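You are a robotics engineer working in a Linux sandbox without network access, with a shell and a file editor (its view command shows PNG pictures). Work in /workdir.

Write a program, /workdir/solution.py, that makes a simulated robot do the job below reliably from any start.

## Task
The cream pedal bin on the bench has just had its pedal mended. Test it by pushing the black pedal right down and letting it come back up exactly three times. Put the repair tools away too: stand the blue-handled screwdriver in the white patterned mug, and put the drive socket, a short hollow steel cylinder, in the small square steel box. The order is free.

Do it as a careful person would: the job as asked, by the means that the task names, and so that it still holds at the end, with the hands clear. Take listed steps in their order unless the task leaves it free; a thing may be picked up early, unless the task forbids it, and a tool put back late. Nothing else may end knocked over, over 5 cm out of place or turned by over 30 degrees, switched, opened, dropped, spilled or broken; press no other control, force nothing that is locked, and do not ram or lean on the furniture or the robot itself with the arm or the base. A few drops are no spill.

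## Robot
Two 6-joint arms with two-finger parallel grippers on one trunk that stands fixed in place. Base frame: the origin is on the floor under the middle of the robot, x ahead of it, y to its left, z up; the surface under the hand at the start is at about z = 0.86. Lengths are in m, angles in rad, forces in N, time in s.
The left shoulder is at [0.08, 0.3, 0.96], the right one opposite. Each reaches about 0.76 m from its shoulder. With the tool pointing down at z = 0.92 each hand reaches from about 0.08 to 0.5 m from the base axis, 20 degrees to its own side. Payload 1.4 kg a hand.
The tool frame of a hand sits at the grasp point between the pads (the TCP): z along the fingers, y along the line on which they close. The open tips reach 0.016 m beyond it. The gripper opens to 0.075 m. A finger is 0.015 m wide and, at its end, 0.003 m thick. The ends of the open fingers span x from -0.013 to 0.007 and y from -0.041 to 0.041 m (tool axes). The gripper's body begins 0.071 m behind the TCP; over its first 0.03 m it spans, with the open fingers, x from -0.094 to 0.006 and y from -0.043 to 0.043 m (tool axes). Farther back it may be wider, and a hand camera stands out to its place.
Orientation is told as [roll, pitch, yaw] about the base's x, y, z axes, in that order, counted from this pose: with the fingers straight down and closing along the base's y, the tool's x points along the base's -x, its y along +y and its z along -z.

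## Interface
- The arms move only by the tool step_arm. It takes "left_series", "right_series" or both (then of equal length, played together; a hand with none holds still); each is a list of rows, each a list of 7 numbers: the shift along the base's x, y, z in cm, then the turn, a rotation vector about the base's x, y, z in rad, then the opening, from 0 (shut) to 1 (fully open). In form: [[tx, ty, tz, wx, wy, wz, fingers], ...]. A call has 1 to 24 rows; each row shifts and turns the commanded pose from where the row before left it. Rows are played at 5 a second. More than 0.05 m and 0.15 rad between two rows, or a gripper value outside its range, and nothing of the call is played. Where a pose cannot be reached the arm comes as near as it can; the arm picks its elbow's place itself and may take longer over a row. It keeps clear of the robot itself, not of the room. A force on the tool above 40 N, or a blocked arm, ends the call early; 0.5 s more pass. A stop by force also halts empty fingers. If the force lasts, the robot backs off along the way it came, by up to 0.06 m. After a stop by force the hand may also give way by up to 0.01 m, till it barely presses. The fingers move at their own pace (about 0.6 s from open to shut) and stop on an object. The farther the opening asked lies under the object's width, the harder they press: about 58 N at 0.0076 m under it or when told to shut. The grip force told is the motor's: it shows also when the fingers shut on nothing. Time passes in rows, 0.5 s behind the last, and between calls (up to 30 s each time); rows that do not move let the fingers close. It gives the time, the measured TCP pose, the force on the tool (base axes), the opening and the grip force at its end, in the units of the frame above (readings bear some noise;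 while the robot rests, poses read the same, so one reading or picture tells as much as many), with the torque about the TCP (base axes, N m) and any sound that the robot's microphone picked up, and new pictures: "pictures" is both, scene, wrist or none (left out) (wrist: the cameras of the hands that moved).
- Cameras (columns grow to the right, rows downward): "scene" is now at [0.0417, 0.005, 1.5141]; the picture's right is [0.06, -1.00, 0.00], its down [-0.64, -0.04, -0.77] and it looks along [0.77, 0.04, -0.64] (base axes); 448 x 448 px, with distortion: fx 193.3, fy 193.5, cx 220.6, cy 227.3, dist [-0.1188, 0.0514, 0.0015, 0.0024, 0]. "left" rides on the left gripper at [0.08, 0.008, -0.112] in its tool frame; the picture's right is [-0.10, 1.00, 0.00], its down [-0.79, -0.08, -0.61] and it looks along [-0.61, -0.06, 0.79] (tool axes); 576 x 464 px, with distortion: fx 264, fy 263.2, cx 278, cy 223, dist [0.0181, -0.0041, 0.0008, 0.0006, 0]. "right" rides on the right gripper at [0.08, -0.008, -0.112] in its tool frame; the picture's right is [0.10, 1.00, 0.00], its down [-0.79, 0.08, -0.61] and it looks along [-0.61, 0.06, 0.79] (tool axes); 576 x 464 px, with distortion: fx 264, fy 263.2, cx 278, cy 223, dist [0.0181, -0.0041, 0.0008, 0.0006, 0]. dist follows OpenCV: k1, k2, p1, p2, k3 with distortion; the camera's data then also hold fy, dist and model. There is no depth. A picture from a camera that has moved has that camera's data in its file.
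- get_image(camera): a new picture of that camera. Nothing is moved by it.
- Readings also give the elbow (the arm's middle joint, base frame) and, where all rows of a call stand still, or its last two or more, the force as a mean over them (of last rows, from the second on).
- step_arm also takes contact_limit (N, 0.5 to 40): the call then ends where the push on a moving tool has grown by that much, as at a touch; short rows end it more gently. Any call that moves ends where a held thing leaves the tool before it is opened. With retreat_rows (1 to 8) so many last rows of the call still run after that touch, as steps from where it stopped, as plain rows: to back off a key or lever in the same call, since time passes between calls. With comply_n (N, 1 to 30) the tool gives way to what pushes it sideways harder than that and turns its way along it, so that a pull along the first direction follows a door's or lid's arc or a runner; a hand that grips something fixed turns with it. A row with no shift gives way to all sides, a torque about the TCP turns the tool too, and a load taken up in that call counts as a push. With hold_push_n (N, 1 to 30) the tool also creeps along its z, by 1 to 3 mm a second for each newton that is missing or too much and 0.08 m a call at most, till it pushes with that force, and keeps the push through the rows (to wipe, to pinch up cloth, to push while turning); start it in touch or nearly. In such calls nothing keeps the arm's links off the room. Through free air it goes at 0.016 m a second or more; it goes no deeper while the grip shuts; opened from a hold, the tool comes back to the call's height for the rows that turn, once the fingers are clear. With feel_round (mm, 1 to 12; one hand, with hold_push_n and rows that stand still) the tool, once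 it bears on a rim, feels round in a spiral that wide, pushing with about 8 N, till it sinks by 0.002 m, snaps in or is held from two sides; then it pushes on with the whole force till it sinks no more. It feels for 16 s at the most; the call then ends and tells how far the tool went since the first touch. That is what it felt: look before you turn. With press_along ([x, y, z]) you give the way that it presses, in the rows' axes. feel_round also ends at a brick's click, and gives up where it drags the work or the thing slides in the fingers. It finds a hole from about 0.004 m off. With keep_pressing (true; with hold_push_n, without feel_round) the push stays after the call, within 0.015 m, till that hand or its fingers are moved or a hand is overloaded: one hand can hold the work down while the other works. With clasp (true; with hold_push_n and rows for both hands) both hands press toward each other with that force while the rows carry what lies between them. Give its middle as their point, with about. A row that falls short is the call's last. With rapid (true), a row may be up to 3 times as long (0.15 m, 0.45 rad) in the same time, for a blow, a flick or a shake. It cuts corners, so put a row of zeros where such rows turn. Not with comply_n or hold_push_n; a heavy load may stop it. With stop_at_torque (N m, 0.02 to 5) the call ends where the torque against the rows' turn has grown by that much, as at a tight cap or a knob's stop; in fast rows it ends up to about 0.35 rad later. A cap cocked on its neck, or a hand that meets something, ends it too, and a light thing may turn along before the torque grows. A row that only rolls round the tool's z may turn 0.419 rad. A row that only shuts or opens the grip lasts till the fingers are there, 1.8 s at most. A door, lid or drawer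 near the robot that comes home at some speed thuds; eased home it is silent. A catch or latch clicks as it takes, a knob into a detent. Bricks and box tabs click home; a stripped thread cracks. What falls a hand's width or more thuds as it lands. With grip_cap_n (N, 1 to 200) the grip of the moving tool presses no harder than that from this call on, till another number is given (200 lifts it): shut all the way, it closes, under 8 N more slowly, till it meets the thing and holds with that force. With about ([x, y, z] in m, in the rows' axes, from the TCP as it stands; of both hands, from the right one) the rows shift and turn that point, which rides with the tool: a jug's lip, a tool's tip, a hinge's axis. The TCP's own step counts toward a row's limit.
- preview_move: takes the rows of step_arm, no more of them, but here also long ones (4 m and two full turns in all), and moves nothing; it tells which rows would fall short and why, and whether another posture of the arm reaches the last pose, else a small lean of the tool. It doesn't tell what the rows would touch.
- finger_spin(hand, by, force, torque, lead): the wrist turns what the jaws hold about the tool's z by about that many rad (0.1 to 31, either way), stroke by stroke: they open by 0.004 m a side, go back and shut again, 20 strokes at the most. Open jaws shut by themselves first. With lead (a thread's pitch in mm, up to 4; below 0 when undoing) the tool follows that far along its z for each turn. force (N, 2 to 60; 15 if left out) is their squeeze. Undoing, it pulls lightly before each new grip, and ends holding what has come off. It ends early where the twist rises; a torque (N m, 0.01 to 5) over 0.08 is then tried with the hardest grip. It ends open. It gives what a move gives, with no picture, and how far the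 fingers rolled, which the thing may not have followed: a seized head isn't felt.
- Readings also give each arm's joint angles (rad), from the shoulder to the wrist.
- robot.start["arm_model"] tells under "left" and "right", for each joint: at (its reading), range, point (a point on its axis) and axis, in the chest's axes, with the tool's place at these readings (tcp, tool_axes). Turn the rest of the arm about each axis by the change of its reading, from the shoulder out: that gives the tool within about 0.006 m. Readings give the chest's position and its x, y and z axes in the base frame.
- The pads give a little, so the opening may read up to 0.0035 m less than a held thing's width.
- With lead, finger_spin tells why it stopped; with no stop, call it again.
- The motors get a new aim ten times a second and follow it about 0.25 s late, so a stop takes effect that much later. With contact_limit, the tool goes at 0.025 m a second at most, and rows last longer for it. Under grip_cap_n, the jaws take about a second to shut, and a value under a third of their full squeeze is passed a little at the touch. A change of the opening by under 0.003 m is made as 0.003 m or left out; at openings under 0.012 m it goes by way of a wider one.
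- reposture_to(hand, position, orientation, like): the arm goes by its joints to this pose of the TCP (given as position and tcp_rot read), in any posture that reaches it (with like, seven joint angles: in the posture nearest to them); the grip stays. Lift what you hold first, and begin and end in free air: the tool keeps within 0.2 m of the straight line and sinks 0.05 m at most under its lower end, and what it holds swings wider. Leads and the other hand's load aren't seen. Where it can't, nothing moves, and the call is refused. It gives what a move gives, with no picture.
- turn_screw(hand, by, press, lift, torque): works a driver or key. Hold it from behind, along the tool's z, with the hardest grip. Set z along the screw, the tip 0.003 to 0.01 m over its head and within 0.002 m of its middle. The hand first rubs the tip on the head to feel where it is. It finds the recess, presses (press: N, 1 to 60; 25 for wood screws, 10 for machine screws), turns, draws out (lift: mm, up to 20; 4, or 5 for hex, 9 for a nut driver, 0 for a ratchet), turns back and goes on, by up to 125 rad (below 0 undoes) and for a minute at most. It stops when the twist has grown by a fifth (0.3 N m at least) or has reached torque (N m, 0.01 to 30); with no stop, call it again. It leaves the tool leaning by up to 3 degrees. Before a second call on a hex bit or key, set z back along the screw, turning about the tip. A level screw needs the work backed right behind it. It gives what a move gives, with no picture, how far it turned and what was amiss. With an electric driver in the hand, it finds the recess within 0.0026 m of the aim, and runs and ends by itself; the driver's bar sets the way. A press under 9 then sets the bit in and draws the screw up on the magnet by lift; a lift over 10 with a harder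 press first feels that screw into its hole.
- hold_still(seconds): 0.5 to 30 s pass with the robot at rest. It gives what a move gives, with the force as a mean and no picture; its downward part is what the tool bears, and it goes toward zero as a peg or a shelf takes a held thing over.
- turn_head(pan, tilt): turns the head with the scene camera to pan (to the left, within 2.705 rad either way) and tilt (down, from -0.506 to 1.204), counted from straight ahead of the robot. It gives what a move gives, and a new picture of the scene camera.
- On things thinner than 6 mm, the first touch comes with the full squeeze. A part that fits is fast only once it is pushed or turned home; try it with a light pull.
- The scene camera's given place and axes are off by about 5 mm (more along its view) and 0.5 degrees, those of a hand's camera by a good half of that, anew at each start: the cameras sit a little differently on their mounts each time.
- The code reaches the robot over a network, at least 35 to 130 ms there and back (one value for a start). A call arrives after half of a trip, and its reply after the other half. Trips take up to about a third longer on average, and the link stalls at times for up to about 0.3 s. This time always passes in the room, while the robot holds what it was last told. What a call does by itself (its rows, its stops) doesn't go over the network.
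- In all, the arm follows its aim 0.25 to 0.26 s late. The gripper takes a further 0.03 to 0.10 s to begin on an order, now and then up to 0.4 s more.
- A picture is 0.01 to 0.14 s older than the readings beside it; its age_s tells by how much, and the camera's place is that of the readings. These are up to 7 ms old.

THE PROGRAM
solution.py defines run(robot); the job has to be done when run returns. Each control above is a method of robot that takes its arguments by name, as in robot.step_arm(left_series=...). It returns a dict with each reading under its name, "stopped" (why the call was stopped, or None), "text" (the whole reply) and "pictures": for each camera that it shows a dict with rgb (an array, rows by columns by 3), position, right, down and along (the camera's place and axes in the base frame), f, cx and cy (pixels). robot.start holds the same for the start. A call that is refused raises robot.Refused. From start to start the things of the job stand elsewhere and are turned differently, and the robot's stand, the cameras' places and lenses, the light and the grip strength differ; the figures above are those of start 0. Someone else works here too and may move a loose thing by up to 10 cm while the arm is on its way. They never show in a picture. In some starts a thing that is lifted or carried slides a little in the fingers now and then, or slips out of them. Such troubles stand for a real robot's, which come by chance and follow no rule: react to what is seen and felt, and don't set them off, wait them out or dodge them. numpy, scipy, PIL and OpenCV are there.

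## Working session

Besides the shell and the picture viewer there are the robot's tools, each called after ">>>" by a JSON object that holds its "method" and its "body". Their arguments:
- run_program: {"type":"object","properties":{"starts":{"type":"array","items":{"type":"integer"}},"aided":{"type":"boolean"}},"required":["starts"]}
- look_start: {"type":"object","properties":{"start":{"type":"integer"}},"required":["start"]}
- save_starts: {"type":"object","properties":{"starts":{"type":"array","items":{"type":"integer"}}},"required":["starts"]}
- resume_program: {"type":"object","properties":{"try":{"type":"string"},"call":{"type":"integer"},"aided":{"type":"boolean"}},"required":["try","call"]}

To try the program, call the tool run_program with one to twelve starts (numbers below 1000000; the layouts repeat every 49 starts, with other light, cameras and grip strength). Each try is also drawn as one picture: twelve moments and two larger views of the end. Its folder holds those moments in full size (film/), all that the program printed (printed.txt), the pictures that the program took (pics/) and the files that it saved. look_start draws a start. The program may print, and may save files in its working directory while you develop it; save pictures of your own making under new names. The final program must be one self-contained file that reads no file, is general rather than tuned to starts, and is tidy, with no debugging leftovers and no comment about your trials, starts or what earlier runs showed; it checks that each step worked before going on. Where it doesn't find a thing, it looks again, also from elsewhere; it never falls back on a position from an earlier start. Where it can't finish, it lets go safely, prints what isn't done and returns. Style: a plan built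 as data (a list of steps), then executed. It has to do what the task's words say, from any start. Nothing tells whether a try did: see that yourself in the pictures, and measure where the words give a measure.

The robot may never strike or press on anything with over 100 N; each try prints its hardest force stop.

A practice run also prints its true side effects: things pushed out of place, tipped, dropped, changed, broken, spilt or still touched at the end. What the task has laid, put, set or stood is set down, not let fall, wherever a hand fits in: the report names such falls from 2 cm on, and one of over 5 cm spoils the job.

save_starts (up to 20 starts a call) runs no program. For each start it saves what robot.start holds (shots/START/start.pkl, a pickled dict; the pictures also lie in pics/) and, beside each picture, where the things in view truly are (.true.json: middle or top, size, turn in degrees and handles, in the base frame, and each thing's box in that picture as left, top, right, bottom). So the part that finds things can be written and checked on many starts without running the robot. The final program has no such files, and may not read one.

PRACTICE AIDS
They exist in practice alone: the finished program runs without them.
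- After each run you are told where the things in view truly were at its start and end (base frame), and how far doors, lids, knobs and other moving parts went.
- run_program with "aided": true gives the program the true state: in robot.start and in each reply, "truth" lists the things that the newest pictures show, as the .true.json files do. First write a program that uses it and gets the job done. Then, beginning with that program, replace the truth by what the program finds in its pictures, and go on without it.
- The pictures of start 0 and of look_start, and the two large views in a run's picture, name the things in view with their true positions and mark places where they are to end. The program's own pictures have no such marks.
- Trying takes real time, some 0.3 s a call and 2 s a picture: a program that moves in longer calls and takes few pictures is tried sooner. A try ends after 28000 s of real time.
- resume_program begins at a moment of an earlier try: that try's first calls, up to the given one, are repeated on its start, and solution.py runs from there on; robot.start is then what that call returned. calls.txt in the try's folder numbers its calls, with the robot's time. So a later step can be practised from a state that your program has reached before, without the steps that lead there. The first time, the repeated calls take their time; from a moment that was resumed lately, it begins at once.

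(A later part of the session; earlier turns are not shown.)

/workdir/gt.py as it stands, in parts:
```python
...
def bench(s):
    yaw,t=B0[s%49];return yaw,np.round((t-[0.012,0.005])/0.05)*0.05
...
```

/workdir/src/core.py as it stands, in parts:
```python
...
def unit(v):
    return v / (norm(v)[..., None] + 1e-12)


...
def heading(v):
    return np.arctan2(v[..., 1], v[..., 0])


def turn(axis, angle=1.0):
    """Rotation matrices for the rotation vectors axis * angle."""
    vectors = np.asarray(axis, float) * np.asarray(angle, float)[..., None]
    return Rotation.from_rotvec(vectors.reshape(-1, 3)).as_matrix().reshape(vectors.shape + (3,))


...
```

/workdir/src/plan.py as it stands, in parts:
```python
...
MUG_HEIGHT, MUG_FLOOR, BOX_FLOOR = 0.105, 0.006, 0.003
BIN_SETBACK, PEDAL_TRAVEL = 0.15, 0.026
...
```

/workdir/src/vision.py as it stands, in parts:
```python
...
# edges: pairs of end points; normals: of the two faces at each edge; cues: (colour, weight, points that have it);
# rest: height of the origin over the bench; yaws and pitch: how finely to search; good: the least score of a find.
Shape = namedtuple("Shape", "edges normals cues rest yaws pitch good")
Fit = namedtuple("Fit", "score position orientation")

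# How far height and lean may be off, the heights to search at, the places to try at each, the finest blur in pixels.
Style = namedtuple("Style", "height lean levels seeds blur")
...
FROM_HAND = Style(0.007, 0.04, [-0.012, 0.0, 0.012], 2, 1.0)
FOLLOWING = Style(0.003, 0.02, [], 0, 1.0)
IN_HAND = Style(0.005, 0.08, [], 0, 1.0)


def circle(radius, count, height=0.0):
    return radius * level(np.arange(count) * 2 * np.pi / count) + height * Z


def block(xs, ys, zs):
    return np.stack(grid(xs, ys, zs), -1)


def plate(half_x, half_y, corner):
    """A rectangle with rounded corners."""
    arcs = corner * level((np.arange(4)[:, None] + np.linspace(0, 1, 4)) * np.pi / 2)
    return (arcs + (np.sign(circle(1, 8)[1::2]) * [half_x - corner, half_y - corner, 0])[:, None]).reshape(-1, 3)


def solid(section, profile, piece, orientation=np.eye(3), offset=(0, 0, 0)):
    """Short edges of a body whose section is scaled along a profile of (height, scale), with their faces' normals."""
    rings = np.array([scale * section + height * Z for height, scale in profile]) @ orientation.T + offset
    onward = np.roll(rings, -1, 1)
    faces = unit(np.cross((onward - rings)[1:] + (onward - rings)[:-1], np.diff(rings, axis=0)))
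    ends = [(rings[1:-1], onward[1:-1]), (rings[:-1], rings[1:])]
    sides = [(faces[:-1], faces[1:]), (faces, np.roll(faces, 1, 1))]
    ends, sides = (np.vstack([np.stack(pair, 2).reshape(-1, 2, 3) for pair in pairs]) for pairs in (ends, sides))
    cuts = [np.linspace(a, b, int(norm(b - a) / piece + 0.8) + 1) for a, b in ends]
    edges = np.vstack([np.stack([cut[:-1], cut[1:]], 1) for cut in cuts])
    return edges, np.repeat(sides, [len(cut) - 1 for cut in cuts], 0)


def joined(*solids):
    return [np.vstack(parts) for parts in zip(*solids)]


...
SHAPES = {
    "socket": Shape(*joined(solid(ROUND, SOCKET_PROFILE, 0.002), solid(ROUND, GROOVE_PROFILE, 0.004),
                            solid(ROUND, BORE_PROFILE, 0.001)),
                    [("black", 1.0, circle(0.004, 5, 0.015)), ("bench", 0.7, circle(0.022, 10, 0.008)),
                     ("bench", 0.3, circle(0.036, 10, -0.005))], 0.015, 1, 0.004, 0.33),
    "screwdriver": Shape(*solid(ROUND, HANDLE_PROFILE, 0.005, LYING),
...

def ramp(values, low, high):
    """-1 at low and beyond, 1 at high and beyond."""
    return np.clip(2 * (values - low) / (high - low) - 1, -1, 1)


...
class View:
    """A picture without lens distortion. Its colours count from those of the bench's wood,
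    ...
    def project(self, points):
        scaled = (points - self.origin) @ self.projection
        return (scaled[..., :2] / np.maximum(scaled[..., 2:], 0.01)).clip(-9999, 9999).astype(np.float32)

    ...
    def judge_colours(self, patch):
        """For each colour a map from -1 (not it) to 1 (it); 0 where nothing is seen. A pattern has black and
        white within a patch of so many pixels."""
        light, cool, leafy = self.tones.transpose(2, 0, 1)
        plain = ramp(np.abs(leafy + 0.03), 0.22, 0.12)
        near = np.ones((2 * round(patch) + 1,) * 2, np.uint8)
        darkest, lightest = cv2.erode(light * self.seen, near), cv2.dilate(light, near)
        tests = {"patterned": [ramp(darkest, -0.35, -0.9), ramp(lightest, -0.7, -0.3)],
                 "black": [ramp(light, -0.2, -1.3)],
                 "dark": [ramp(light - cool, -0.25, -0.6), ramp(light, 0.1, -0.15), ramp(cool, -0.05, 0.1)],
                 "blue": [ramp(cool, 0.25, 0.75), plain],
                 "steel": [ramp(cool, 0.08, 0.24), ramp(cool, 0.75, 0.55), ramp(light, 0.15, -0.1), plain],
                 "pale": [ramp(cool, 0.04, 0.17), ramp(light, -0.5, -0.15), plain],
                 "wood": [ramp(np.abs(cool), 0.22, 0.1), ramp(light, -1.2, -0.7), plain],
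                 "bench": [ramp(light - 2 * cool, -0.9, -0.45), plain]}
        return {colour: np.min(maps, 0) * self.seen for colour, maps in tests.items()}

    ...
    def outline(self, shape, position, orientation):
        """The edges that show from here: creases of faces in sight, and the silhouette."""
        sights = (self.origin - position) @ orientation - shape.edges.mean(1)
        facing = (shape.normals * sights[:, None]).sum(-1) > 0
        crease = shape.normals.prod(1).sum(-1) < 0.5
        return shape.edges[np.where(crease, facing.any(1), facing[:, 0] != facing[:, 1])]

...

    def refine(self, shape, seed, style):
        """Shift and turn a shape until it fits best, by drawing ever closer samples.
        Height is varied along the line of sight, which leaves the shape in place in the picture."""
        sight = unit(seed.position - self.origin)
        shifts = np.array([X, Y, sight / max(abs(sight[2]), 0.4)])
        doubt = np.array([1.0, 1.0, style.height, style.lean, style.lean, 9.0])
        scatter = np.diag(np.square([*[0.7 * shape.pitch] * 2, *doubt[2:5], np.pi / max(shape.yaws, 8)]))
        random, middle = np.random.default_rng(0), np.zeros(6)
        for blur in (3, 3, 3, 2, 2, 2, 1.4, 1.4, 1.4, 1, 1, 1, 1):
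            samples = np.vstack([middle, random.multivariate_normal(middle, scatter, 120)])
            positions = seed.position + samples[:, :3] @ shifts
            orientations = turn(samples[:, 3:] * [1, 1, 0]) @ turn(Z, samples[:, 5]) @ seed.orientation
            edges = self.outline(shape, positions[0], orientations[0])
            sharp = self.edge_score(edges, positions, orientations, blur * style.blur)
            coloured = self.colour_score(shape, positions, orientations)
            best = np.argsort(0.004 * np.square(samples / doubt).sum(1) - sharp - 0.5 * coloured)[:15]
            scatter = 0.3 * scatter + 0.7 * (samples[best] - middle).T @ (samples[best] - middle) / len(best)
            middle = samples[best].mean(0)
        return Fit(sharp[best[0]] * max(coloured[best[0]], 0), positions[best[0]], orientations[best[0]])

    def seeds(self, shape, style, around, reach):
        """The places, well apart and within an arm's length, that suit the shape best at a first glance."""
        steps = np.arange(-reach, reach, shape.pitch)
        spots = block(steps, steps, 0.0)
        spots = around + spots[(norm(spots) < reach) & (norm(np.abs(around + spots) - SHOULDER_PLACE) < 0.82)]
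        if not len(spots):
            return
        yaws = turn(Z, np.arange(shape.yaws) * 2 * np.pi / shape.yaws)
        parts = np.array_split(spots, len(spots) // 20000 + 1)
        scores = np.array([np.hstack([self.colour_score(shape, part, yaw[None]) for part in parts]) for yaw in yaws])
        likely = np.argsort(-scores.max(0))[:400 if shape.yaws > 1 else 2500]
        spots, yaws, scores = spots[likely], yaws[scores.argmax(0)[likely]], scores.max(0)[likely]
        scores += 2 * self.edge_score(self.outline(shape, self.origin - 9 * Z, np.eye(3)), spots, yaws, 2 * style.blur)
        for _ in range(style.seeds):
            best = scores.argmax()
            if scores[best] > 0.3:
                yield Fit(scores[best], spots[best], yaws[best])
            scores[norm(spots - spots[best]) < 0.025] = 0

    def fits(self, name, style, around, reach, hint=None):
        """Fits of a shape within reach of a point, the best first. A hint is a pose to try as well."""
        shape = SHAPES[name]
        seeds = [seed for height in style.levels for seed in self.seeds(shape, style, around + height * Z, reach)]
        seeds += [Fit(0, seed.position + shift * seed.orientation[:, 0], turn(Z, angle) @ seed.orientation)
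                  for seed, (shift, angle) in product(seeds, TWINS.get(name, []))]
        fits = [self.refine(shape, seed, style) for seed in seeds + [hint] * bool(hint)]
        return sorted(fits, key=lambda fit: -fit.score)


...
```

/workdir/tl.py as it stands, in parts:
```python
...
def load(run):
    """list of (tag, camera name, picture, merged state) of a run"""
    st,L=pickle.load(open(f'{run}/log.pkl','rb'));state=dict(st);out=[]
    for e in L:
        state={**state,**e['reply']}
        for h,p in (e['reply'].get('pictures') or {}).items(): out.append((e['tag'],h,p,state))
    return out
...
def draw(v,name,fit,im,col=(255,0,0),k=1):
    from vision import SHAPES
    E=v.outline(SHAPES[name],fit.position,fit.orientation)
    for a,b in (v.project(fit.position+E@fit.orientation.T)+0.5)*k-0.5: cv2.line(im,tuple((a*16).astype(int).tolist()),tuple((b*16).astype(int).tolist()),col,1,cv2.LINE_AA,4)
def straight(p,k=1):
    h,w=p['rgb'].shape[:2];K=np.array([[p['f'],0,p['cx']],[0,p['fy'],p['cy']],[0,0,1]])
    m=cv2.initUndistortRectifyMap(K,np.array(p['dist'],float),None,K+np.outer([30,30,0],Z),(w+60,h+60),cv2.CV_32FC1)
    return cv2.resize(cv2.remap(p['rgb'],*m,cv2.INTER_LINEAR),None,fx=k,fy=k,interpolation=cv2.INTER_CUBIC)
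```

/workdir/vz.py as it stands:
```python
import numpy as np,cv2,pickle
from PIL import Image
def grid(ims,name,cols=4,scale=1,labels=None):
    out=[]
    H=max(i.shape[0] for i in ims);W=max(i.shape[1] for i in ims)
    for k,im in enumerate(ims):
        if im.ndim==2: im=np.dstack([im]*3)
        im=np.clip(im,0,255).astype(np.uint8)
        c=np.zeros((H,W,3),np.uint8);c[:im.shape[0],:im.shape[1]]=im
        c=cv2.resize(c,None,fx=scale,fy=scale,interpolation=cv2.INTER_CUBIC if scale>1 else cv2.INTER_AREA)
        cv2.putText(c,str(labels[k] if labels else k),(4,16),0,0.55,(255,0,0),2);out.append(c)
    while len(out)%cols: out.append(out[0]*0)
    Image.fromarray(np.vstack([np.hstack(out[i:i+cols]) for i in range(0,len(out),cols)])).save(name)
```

```bash
cd /workdir; export OMP_NUM_THREADS=1 OPENBLAS_NUM_THREADS=1; cat > /tmp/z.py <<'E'
import sys;sys.path.insert(0,'/workdir')
from tl import *
from vision import *
from vz import grid as G
np.set_printoptions(precision=4,suppress=True,linewidth=200)
ims=[];lab=[]
for run,c in(('027_start30',9),('027_start30',7),('027_start21',9)):
    st,L=pickle.load(open(f'runs/{run}/log.pkl','rb'));N=pickle.load(open(f'runs/{run}/notes.pkl','rb'))
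    p=list(L[c-1]['reply']['pictures'].values())[0];fit=Fit(*[n[2] for i,n in N if i==c and n[0]=='spot'][0])
    v=View(p,fit.position,0.1,[]);u,w=v.project(fit.position[None])[0].astype(int);k=5
    sight=unit(fit.position-v.origin);sight/=-sight[2]
    for dz in np.arange(-0.01,0.026,0.004):
        f=v.refine(SHAPES['socket'],fit._replace(position=fit.position-dz*sight),Style(0.0003,0.04,[],0,1.0));print(run,c,'%.3f'%f.position[2],'%.3f'%f.score,f.orientation[:,2])
    f2=v.refine(SHAPES['socket'],fit._replace(position=fit.position-(0.876-fit.position[2])*sight),Style(0.0003,0.04,[],0,1.0))
    for f in(None,fit,f2):
        im=straight(p,k).copy()
        if f: draw(v,'socket',f,im,k=k)
        ims.append(im[(w-42)*k:(w+42)*k,(u-42)*k:(u+42)*k]);lab.append('' if not f else '%.3f'%f.position[2])
G(ims,'viz/a.png',3,1,lab)
E
python /tmp/z.py
```

```text
027_start30 9 0.851 0.511 [ 0.0103 -0.0289  0.9995]
027_start30 9 0.855 0.518 [0.0915 0.0146 0.9957]
027_start30 9 0.859 0.526 [0.1022 0.0228 0.9945]
027_start30 9 0.863 0.550 [0.0759 0.0027 0.9971]
027_start30 9 0.867 0.581 [ 0.0561 -0.0179  0.9983]
027_start30 9 0.871 0.588 [ 0.0588 -0.018   0.9981]
027_start30 9 0.875 0.555 [ 0.0257 -0.0377  0.999 ]
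027_start30 9 0.879 0.480 [ 0.0642 -0.0177  0.9978]
027_start30 9 0.883 0.439 [0.0797 0.0462 0.9957]
027_start30 7 0.848 0.546 [ 0.1134 -0.0169  0.9934]
027_start30 7 0.852 0.552 [ 0.1056 -0.0115  0.9943]
027_start30 7 0.856 0.554 [ 0.0923 -0.0167  0.9956]
027_start30 7 0.859 0.551 [ 0.0876 -0.0157  0.996 ]
027_start30 7 0.864 0.544 [ 0.0802 -0.0211  0.9966]
027_start30 7 0.867 0.535 [ 0.061  -0.0255  0.9978]
027_start30 7 0.872 0.535 [ 0.0275 -0.0585  0.9979]
027_start30 7 0.875 0.523 [ 0.0221 -0.0625  0.9978]
027_start30 7 0.880 0.499 [ 0.0047 -0.0785  0.9969]
027_start21 9 0.860 0.516 [-0.056  -0.008   0.9984]
027_start21 9 0.864 0.542 [-0.0451  0.005   0.999 ]
027_start21 9 0.868 0.568 [-0.0206 -0.02    0.9996]
027_start21 9 0.872 0.576 [ 0.0024 -0.0365  0.9993]
027_start21 9 0.876 0.562 [ 0.0016 -0.0278  0.9996]
027_start21 9 0.880 0.501 [ 0.0146 -0.0321  0.9994]
027_start21 9 0.884 0.419 [-0.0117  0.0179  0.9998]
027_start21 9 0.888 0.360 [-0.0088 -0.0163  0.9998]
027_start21 9 0.892 0.303 [0.0222 0.0205 0.9995]
```

View /workdir/viz/a.png

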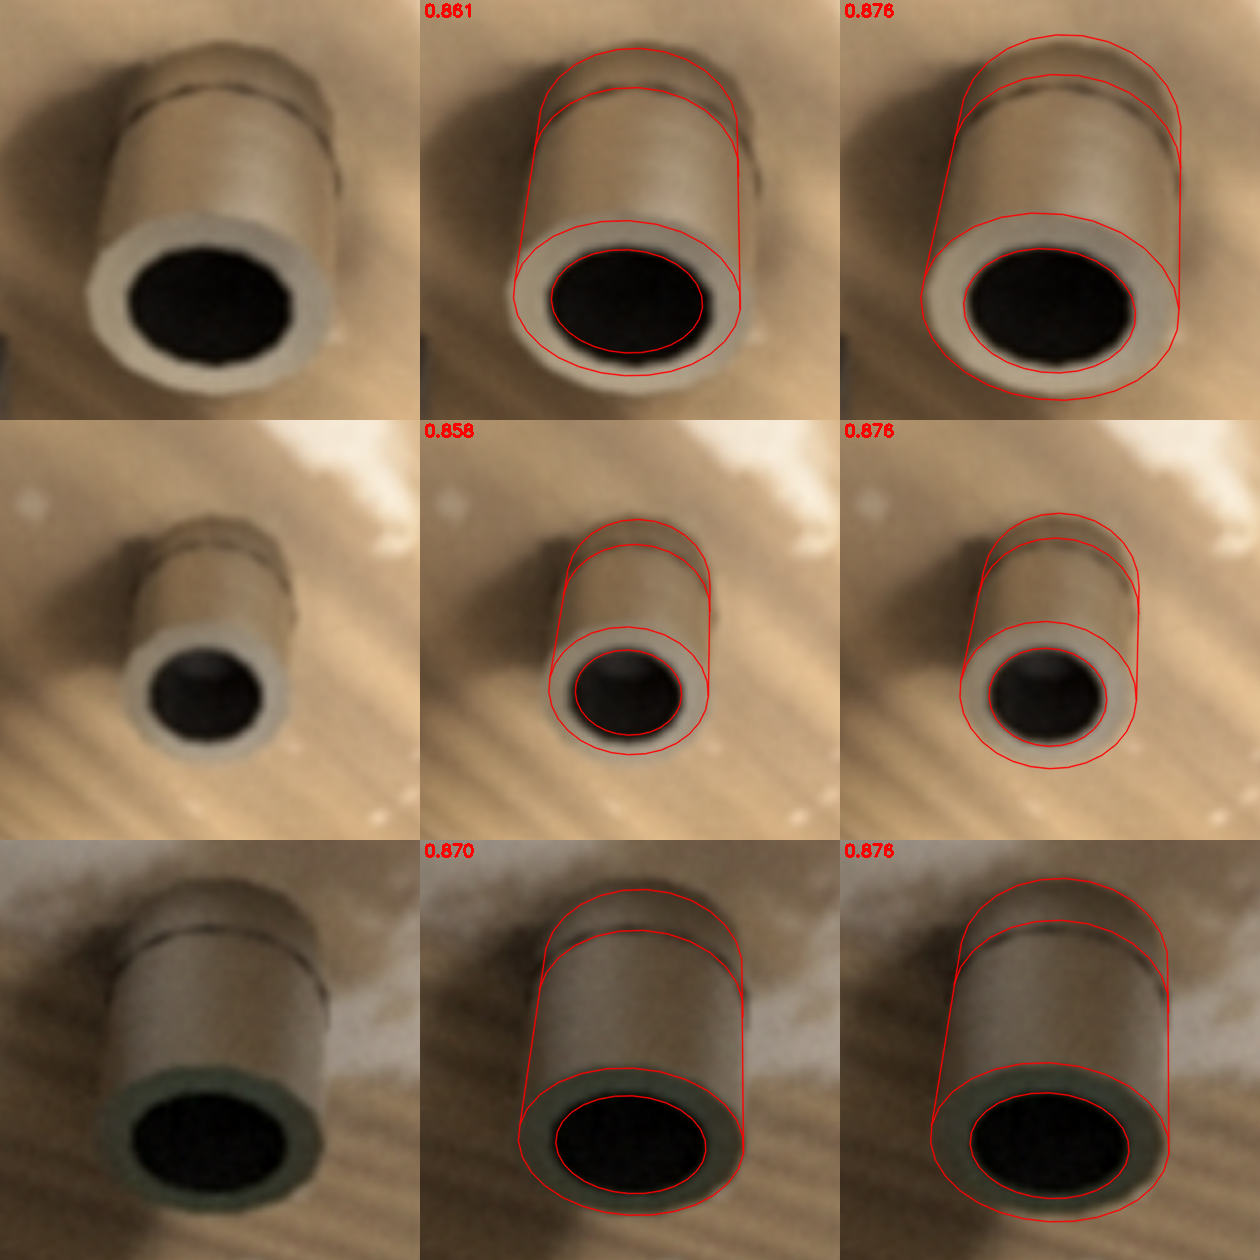

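```bash
cd /workdir; export OMP_NUM_THREADS=1 OPENBLAS_NUM_THREADS=1; cat > /tmp/z2.py <<'E'
import sys;sys.path.insert(0,'/workdir')
from tl import *
from vision import *
from vz import grid as G
ims=[];lab=[]
for s in(1,17,21,45):
    for tag,h,p,st in load(f'runs/027_start{s}')[-4:]:
        t=[t for t in st['truth'] if 'socket' in t['name'] and 'centre' in t]
        if t: c=np.array(t[0]['centre'])
        v=View(p,c,0.1,[]);u,w=v.project(c[None])[0].astype(int);r=22 if h=='scene' else 55
        im=straight(p)[w-r:w+r,u-r:u+r];ims.append(cv2.resize(im,(330,330),interpolation=cv2.INTER_CUBIC));lab.append(f'{s} {h}')
G(ims,'viz/a.png',4,1,lab)
E
python /tmp/z2.py
```

```text
(no output)
```

View /workdir/viz/a.png

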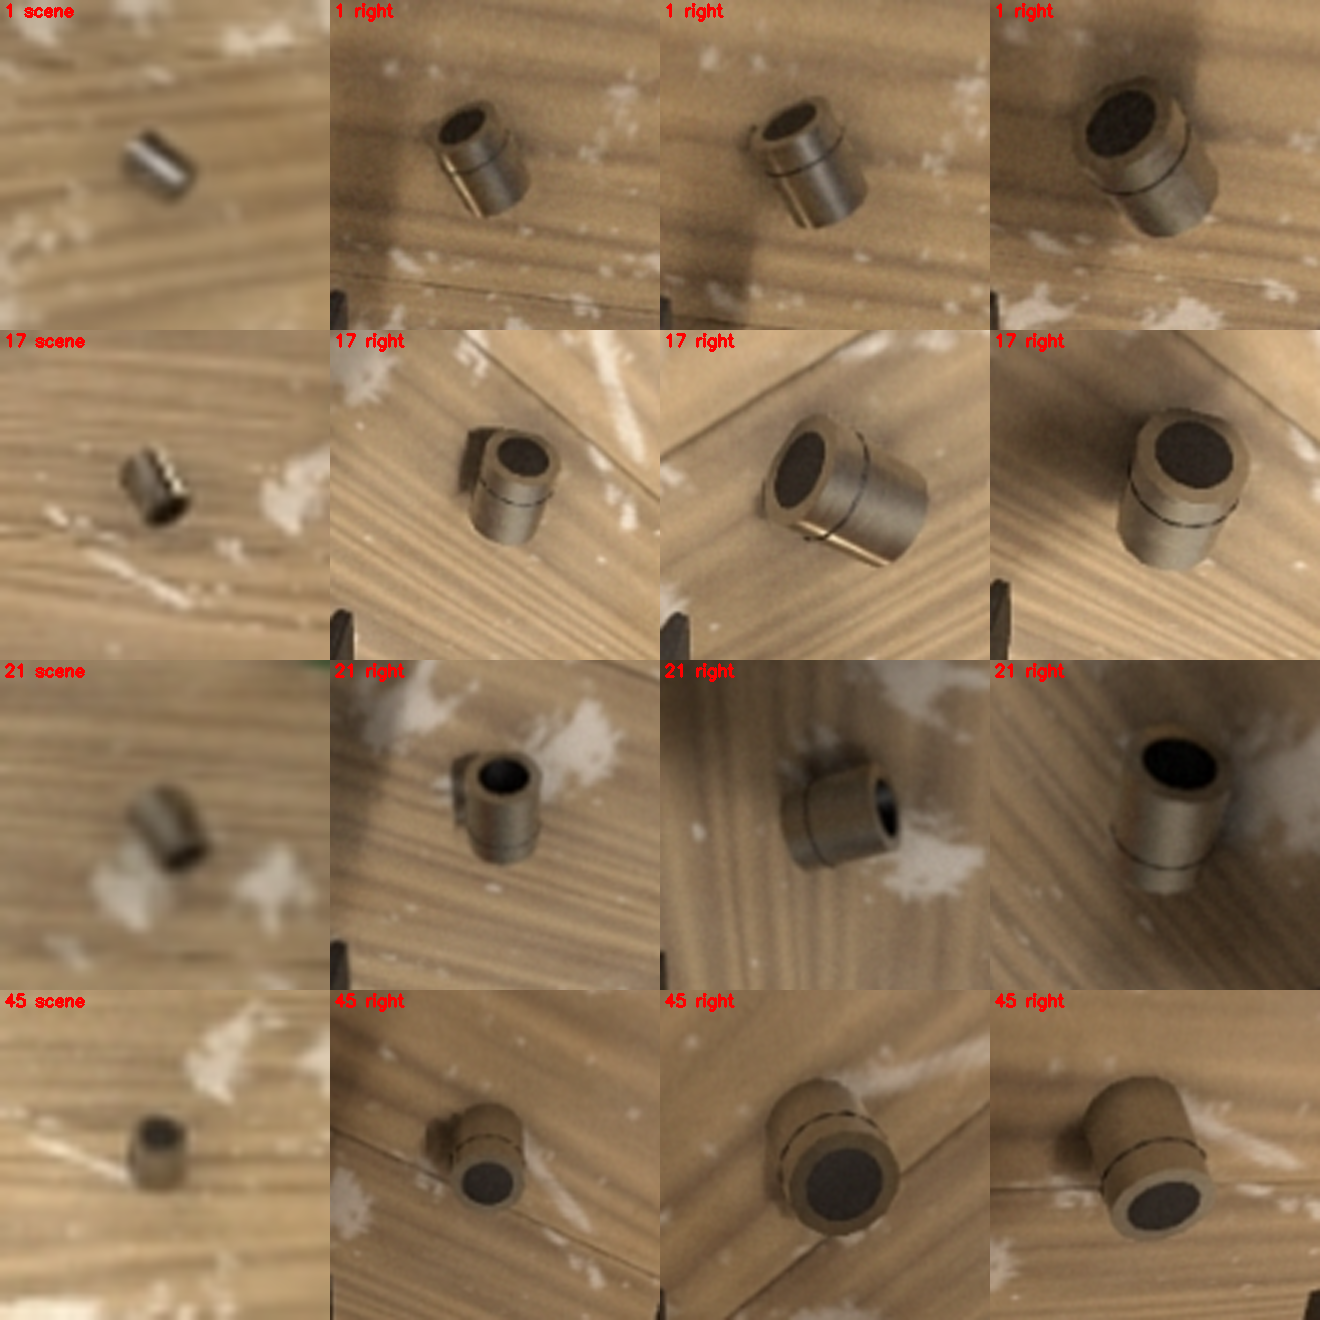

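```bash
cd /workdir; cp -r src /tmp/src_027; python - <<'E'
import re
p='/workdir/src/vision.py';s=open(p).read()
def rep(a,b,n=1):
    global s
    assert s.count(a)>=1,a
    s=s.replace(a,b) if n==0 else s.replace(a,b,n)
rep('''# rest: height of the origin over the bench; yaws and pitch: how finely to search; good: the least score of a find.
Shape = namedtuple("Shape", "edges normals cues rest yaws pitch good")
Fit = namedtuple("Fit", "score position orientation")
''','''# axis: the thing's own; yaws and pitch: how finely to search; good: the least score of a find;
# twins: shifts and turns that look much alike.
Shape = namedtuple("Shape", "edges normals cues axis yaws pitch good twins", defaults=[()])
Fit = namedtuple("Fit", "score position orientation shape")
''')
rep('''FOLLOWING = Style(0.003, 0.02, [], 0, 1.0)
IN_HAND = Style(0.005, 0.08, [], 0, 1.0)
''','''FOLLOWING = Style(0.005, 0.025, [0.0], 3, 1.0)
''')
a=s.index('def joined(');b=s.index('def ramp(')
s=s[:a]+'''def marking(ring, normals):
    """The edges of a closed line drawn on a surface. Their short normals make them count as creases."""
    return np.stack([ring, np.roll(ring, -1, 0)], 1), 0.5 * np.stack([normals + 0 * ring] * 2, 1)


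def joined(*solids, orientation=np.eye(3)):
    return [np.vstack(parts) @ orientation.T for parts in zip(*solids)]


ROUND, LYING, UPTURNED = circle(1.0, 28), turn(Y, np.pi / 2), turn(Y, np.pi)
SOCKET_PROFILE = [(-0.015, 0.0129), (-0.015, 0.013), (0.015, 0.0135), (0.015, 0.0134)]
HANDLE_PROFILE = [(-0.038, 0.0059), (-0.038, 0.006), (-0.027, 0.0137), (0.022, 0.0137), (0.043, 0.0088),
                  (0.057, 0.0116), (0.062, 0.003), (0.1, 0.003)]
BOX_PROFILE = [(0, 0.0508), (0, 0.0509), (0.025, 0.0509), (0.025, 0.0508)]
MUG_PROFILE = [(0.001, 0.0339), (0.001, 0.034), (0.03, 0.036), (0.103, 0.043), (0.103, 0.0429)]
PEDAL_PROFILE = [(-0.01, 0.96), (-0.01, 0.97), (-0.007, 1.01), (-0.003, 1.01), (0, 0.95), (0, 0.9)]
BIN_PROFILE = [(-0.021, 0.1189), (-0.021, 0.119), (0.1, 0.119)]
SOCKET = [solid(ROUND, SOCKET_PROFILE, 0.002), marking(circle(0.0132, 28, -0.0075), ROUND),
          marking(circle(0.009, 56, 0.015), Z), marking(circle(0.009, 56, -0.015), -Z)]
ROUND_SOCKET = [("bench", 0.7, circle(0.022, 10, 0.008)), ("bench", 0.3, circle(0.036, 10, -0.005))]

# For each thing, the ways in which it can rest, and the height of its origin over the bench.
SHAPES = {
    "socket": [Shape(*joined(*SOCKET), [("black", 1.0, circle(0.004, 5, 0.015)), *ROUND_SOCKET], Z, 1, 0.004, 0.33),
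               Shape(*joined(*SOCKET, orientation=UPTURNED), [("dull", 1.0, circle(0.005, 5, 0.015)), *ROUND_SOCKET],
                     Z, 1, 0.004, 0.33),
               Shape(*joined(*SOCKET, orientation=LYING),
                     [("dull", 1.0, block([-0.011, 0, 0.011], [-0.008, 0, 0.008], 0)),
                      ("bench", 1.0, circle(0.031, 14))], X, 12, 0.005, 0.3, [(0.0, np.pi)])],
    "screwdriver": [Shape(*joined(solid(ROUND, HANDLE_PROFILE, 0.005), orientation=LYING),
                          [("blue", 1.0, block(np.linspace(-0.028, 0.052, 7), [-0.004, 0.004], 0)),
                           ("bench", 0.5, block(np.linspace(-0.03, 0.07, 4), [-0.028, 0.028], 0)),
                           ("blue", 1.0, block([-0.021, -0.015], np.linspace(-0.024, 0.024, 13), 0)),
                           ("blue", -1.0, block([0.039, 0.045], np.linspace(-0.024, 0.024, 13), 0))],
                          X, 24, 0.008, 0.22, [(0.024, np.pi)])],
    "box": [Shape(*solid(circle(1.0, 8)[1::2], BOX_PROFILE, 0.006),
                  [("steel", 1.0, block([-0.024, 0, 0.024], [-0.024, 0, 0.024], [0.008, 0.02])),
                   ("bench", 0.7, circle(0.07, 14, 0.012))], X, 1, 0.008, 0.18, [(0.0, np.pi / 4)])],
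    "mug": [Shape(*solid(ROUND, MUG_PROFILE, 0.009),
                  [("pale", 1.0, np.vstack([circle(0.028, 9, MUG_HEIGHT), circle(0.012, 3, MUG_HEIGHT)])),
                   ("patterned", 0.8, circle(0.004, 4, 0.025)), ("wood", 0.25, circle(0.075, 14))],
                  Z, 1, 0.008, 0.16)],
    "pedal": [Shape(*joined(solid(plate(0.0245, 0.0475, 0.012), PEDAL_PROFILE, 0.005),
                            solid(circle(1.0, 48), BIN_PROFILE, 0.02, -BIN_SETBACK * X)),
                    [("dark", 1.0, block([-0.012, 0.012], np.linspace(-0.036, 0.036, 4), -0.003)),
                     ("pale", 1.0, block(-0.06, [-0.06, 0, 0.06], [0.0, 0.03, 0.08, 0.15])),
                     ("bench", 0.5, block([0.03, 0.07], [-0.08, 0.08], -0.044))], X, 24, 0.012, 0.2)],
}
BOXED_SOCKET = [shape._replace(cues=shape.cues[:1], good=0.25) for shape in SHAPES["socket"]]
REST = {"socket": 0.015, "screwdriver": 0.0125, "box": 0.0, "mug": 0.0, "pedal": 0.044}


'''+s[b:]
rep("def solid(section, profile, piece, orientation=np.eye(3), offset=(0, 0, 0)):","def solid(section, profile, piece, offset=(0, 0, 0)):")
rep("for height, scale in profile]) @ orientation.T + offset","for height, scale in profile]) + offset")
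rep('''                 "black": [ramp(light, -0.2, -1.3)],
''','''                 "black": [ramp(light, -0.2, -1.3)],
                 "dull": [ramp(light, 0.0, -0.45), ramp(cool, 0.75, 0.55), plain],
''')
rep('''    def refine(self, shape, seed, style):''','''    def refine(self, seed, style):''')
rep('''        sight = unit(seed.position - self.origin)
''','''        shape, sight = seed.shape, unit(seed.position - self.origin)
''')
rep("positions[best[0]], orientations[best[0]])","positions[best[0]], orientations[best[0]], shape)")
rep("yield Fit(scores[best], spots[best], yaws[best])","yield Fit(scores[best], spots[best], yaws[best], shape)")
a=s.index('    def fits(');b=s.index('BALL =')
s=s[:a]+'''    def fits(self, shapes, style, around, reach, hint=None):
        """Good fits of the shapes within reach of a point, the best first. A hint is a Thing to try as well."""
        seeds = [seed for shape, height in product(shapes, style.levels)
                 for seed in self.seeds(shape, style, around + height * Z, reach)]
        seeds += [Fit(0, position + shift * orientation[:, 0], turn(Z, angle) @ orientation, shape)
                  for _, position, orientation, shape in seeds for shift, angle in shape.twins]
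        seeds += [Fit(0, hint.position, turn(Z, heading(hint.axis)), shape) for shape in shapes if hint]
        fits = [self.refine(seed, style) for seed in seeds]
        return sorted([fit for fit in fits if fit.score >= fit.shape.good], key=lambda fit: -fit.score)


'''+s[b:]
open(p,'w').write(s)
p='/workdir/tl.py';s=open(p).read()
rep("E=v.outline(SHAPES[name],fit.position,fit.orientation)","E=v.outline(fit.shape if fit.shape is not None and not isinstance(fit.shape,int) else SHAPES[name][fit.shape or 0],fit.position,fit.orientation)")
open(p,'w').write(s)
E
cat es.py; ls runs | tr '\n' ' '
```

```text
"""head-camera evaluation"""
import sys;sys.path.insert(0,'/workdir')
from tl import *
import vision
from vision import *
import re
def head_set():
    out=[]
    for d in sorted(glob.glob('/workdir/shots/*'),key=lambda d:int(d.split('/')[-1])):
        st=pickle.load(open(d+'/start.pkl','rb'));out.append((d.split('/')[-1],int(d.split('/')[-1]),st['pictures']['scene'],{k:v for k,v in st.items() if k!='pictures'}))
    seen=set()
    for run in sorted(glob.glob('/workdir/runs/*')):
        n,s=map(int,re.findall(r'\d+',run.split('/')[-1]))
        if n<17 or s in seen or not os.path.exists(run+'/log.pkl'): continue
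        seen.add(s);t,h,p,st=load(run)[0];out.append((f'r{s}',s,p,{k:v for k,v in st.items() if k!='pictures'}))
    return out
def head_view(s,p,st,hide=True):
    b=Body(FakeRobot(st));pan=st['head pan, tilt'][0]
    v=View(p,0.55*level(pan)+TABLE*Z,0.35,[x for a in b.arms for x in arm_outline(a)]);T=layout(s)
    if hide:
        pedal=T['pedal'];edge=front_edge(v,pedal)
        v.hide(bin_outline(pedal)+[pedal.position+block([edge,edge+0.35],[-0.7,0.7],-0.044)@turn(Z,heading(pedal.axis)).T])
    return v,T,pan
def score(item,name):
    tag,s,p,st=item;v,T,pan=head_view(s,p,st,name!='pedal');sh=SHAPES[name]
    if name not in T: return None
    t=T[name];vis=v.sample(v.seen,t.position+sh.edges[:,0]@turn(Z,heading(t.axis)).T).mean()
    fits=v.fits(name,FROM_HEAD,0.55*level(pan)+(TABLE+sh.rest)*Z,0.6)
    ok=lambda f:norm((f.position-t.position)[:2])<0.045 and (name not in('screwdriver','pedal') or f.orientation[:,0]@t.axis>0.9)
    bad=[f for f in fits if not ok(f)]
    return tag,vis,max([f.score for f in fits if ok(f)]+[0]),max([f.score for f in bad]+[0]),(bad[0].position[:2]-T['pedal'].position[:2]).round(2) if bad else None
def report(name,S):
    from multiprocessing import Pool;cv2.setNumThreads(0);R=[r for r in Pool(2).starmap(score,[(i,name) for i in S]) if r];V=[r for r in R if r[1]>0.93]
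    tr=np.array([r[2] for r in V]);fa=np.array([r[3] for r in R])
    print(name,len(V),'true',np.percentile(tr,[0,3,10,50]).round(2),'false',np.percentile(fa,[50,90,97,100]).round(2))
    print('  worst margin',[(r[0],round(r[2],2).item() if r[2] else 0,round(float(r[3]),2)) for r in sorted(V,key=lambda r:r[2]-r[3])[:7]])
    print('  worst false',[(r[0],round(float(r[3]),2),r[4].tolist()) for r in sorted(R,key=lambda r:-r[3])[:5]])
if __name__=='__main__':
    S=head_set()
    for name in sys.argv[1:]: report(name,S)
004_start44 005_start0 006_start0 007_start0 008_start0 009_start0 010_start0 010_start34 011_start0 012_start132 012_start22 012_start30 012_start34 012_start46 012_start71 012_start83 012_start95 013_start30 014_start30 015_start19 015_start26 015_start27 015_start32 016_start19 016_start26 016_start27 016_start32 017_start32 018_start19 018_start30 018_start32 018_start46 019_start19 019_start30 019_start32 019_start41 020_start19 021_start19 021_start22 021_start25 021_start29 021_start32 021_start41 021_start43 021_start44 024_start19 024_start22 024_start26 024_start29 024_start43 025_start0 025_start19 025_start26 025_start27 025_start43 025_start6 026_start0 026_start13 026_start19 026_start26 026_start27 026_start6 026_start7 026_start8 027_start1 027_start17 027_start21 027_start30 027_start45 
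```

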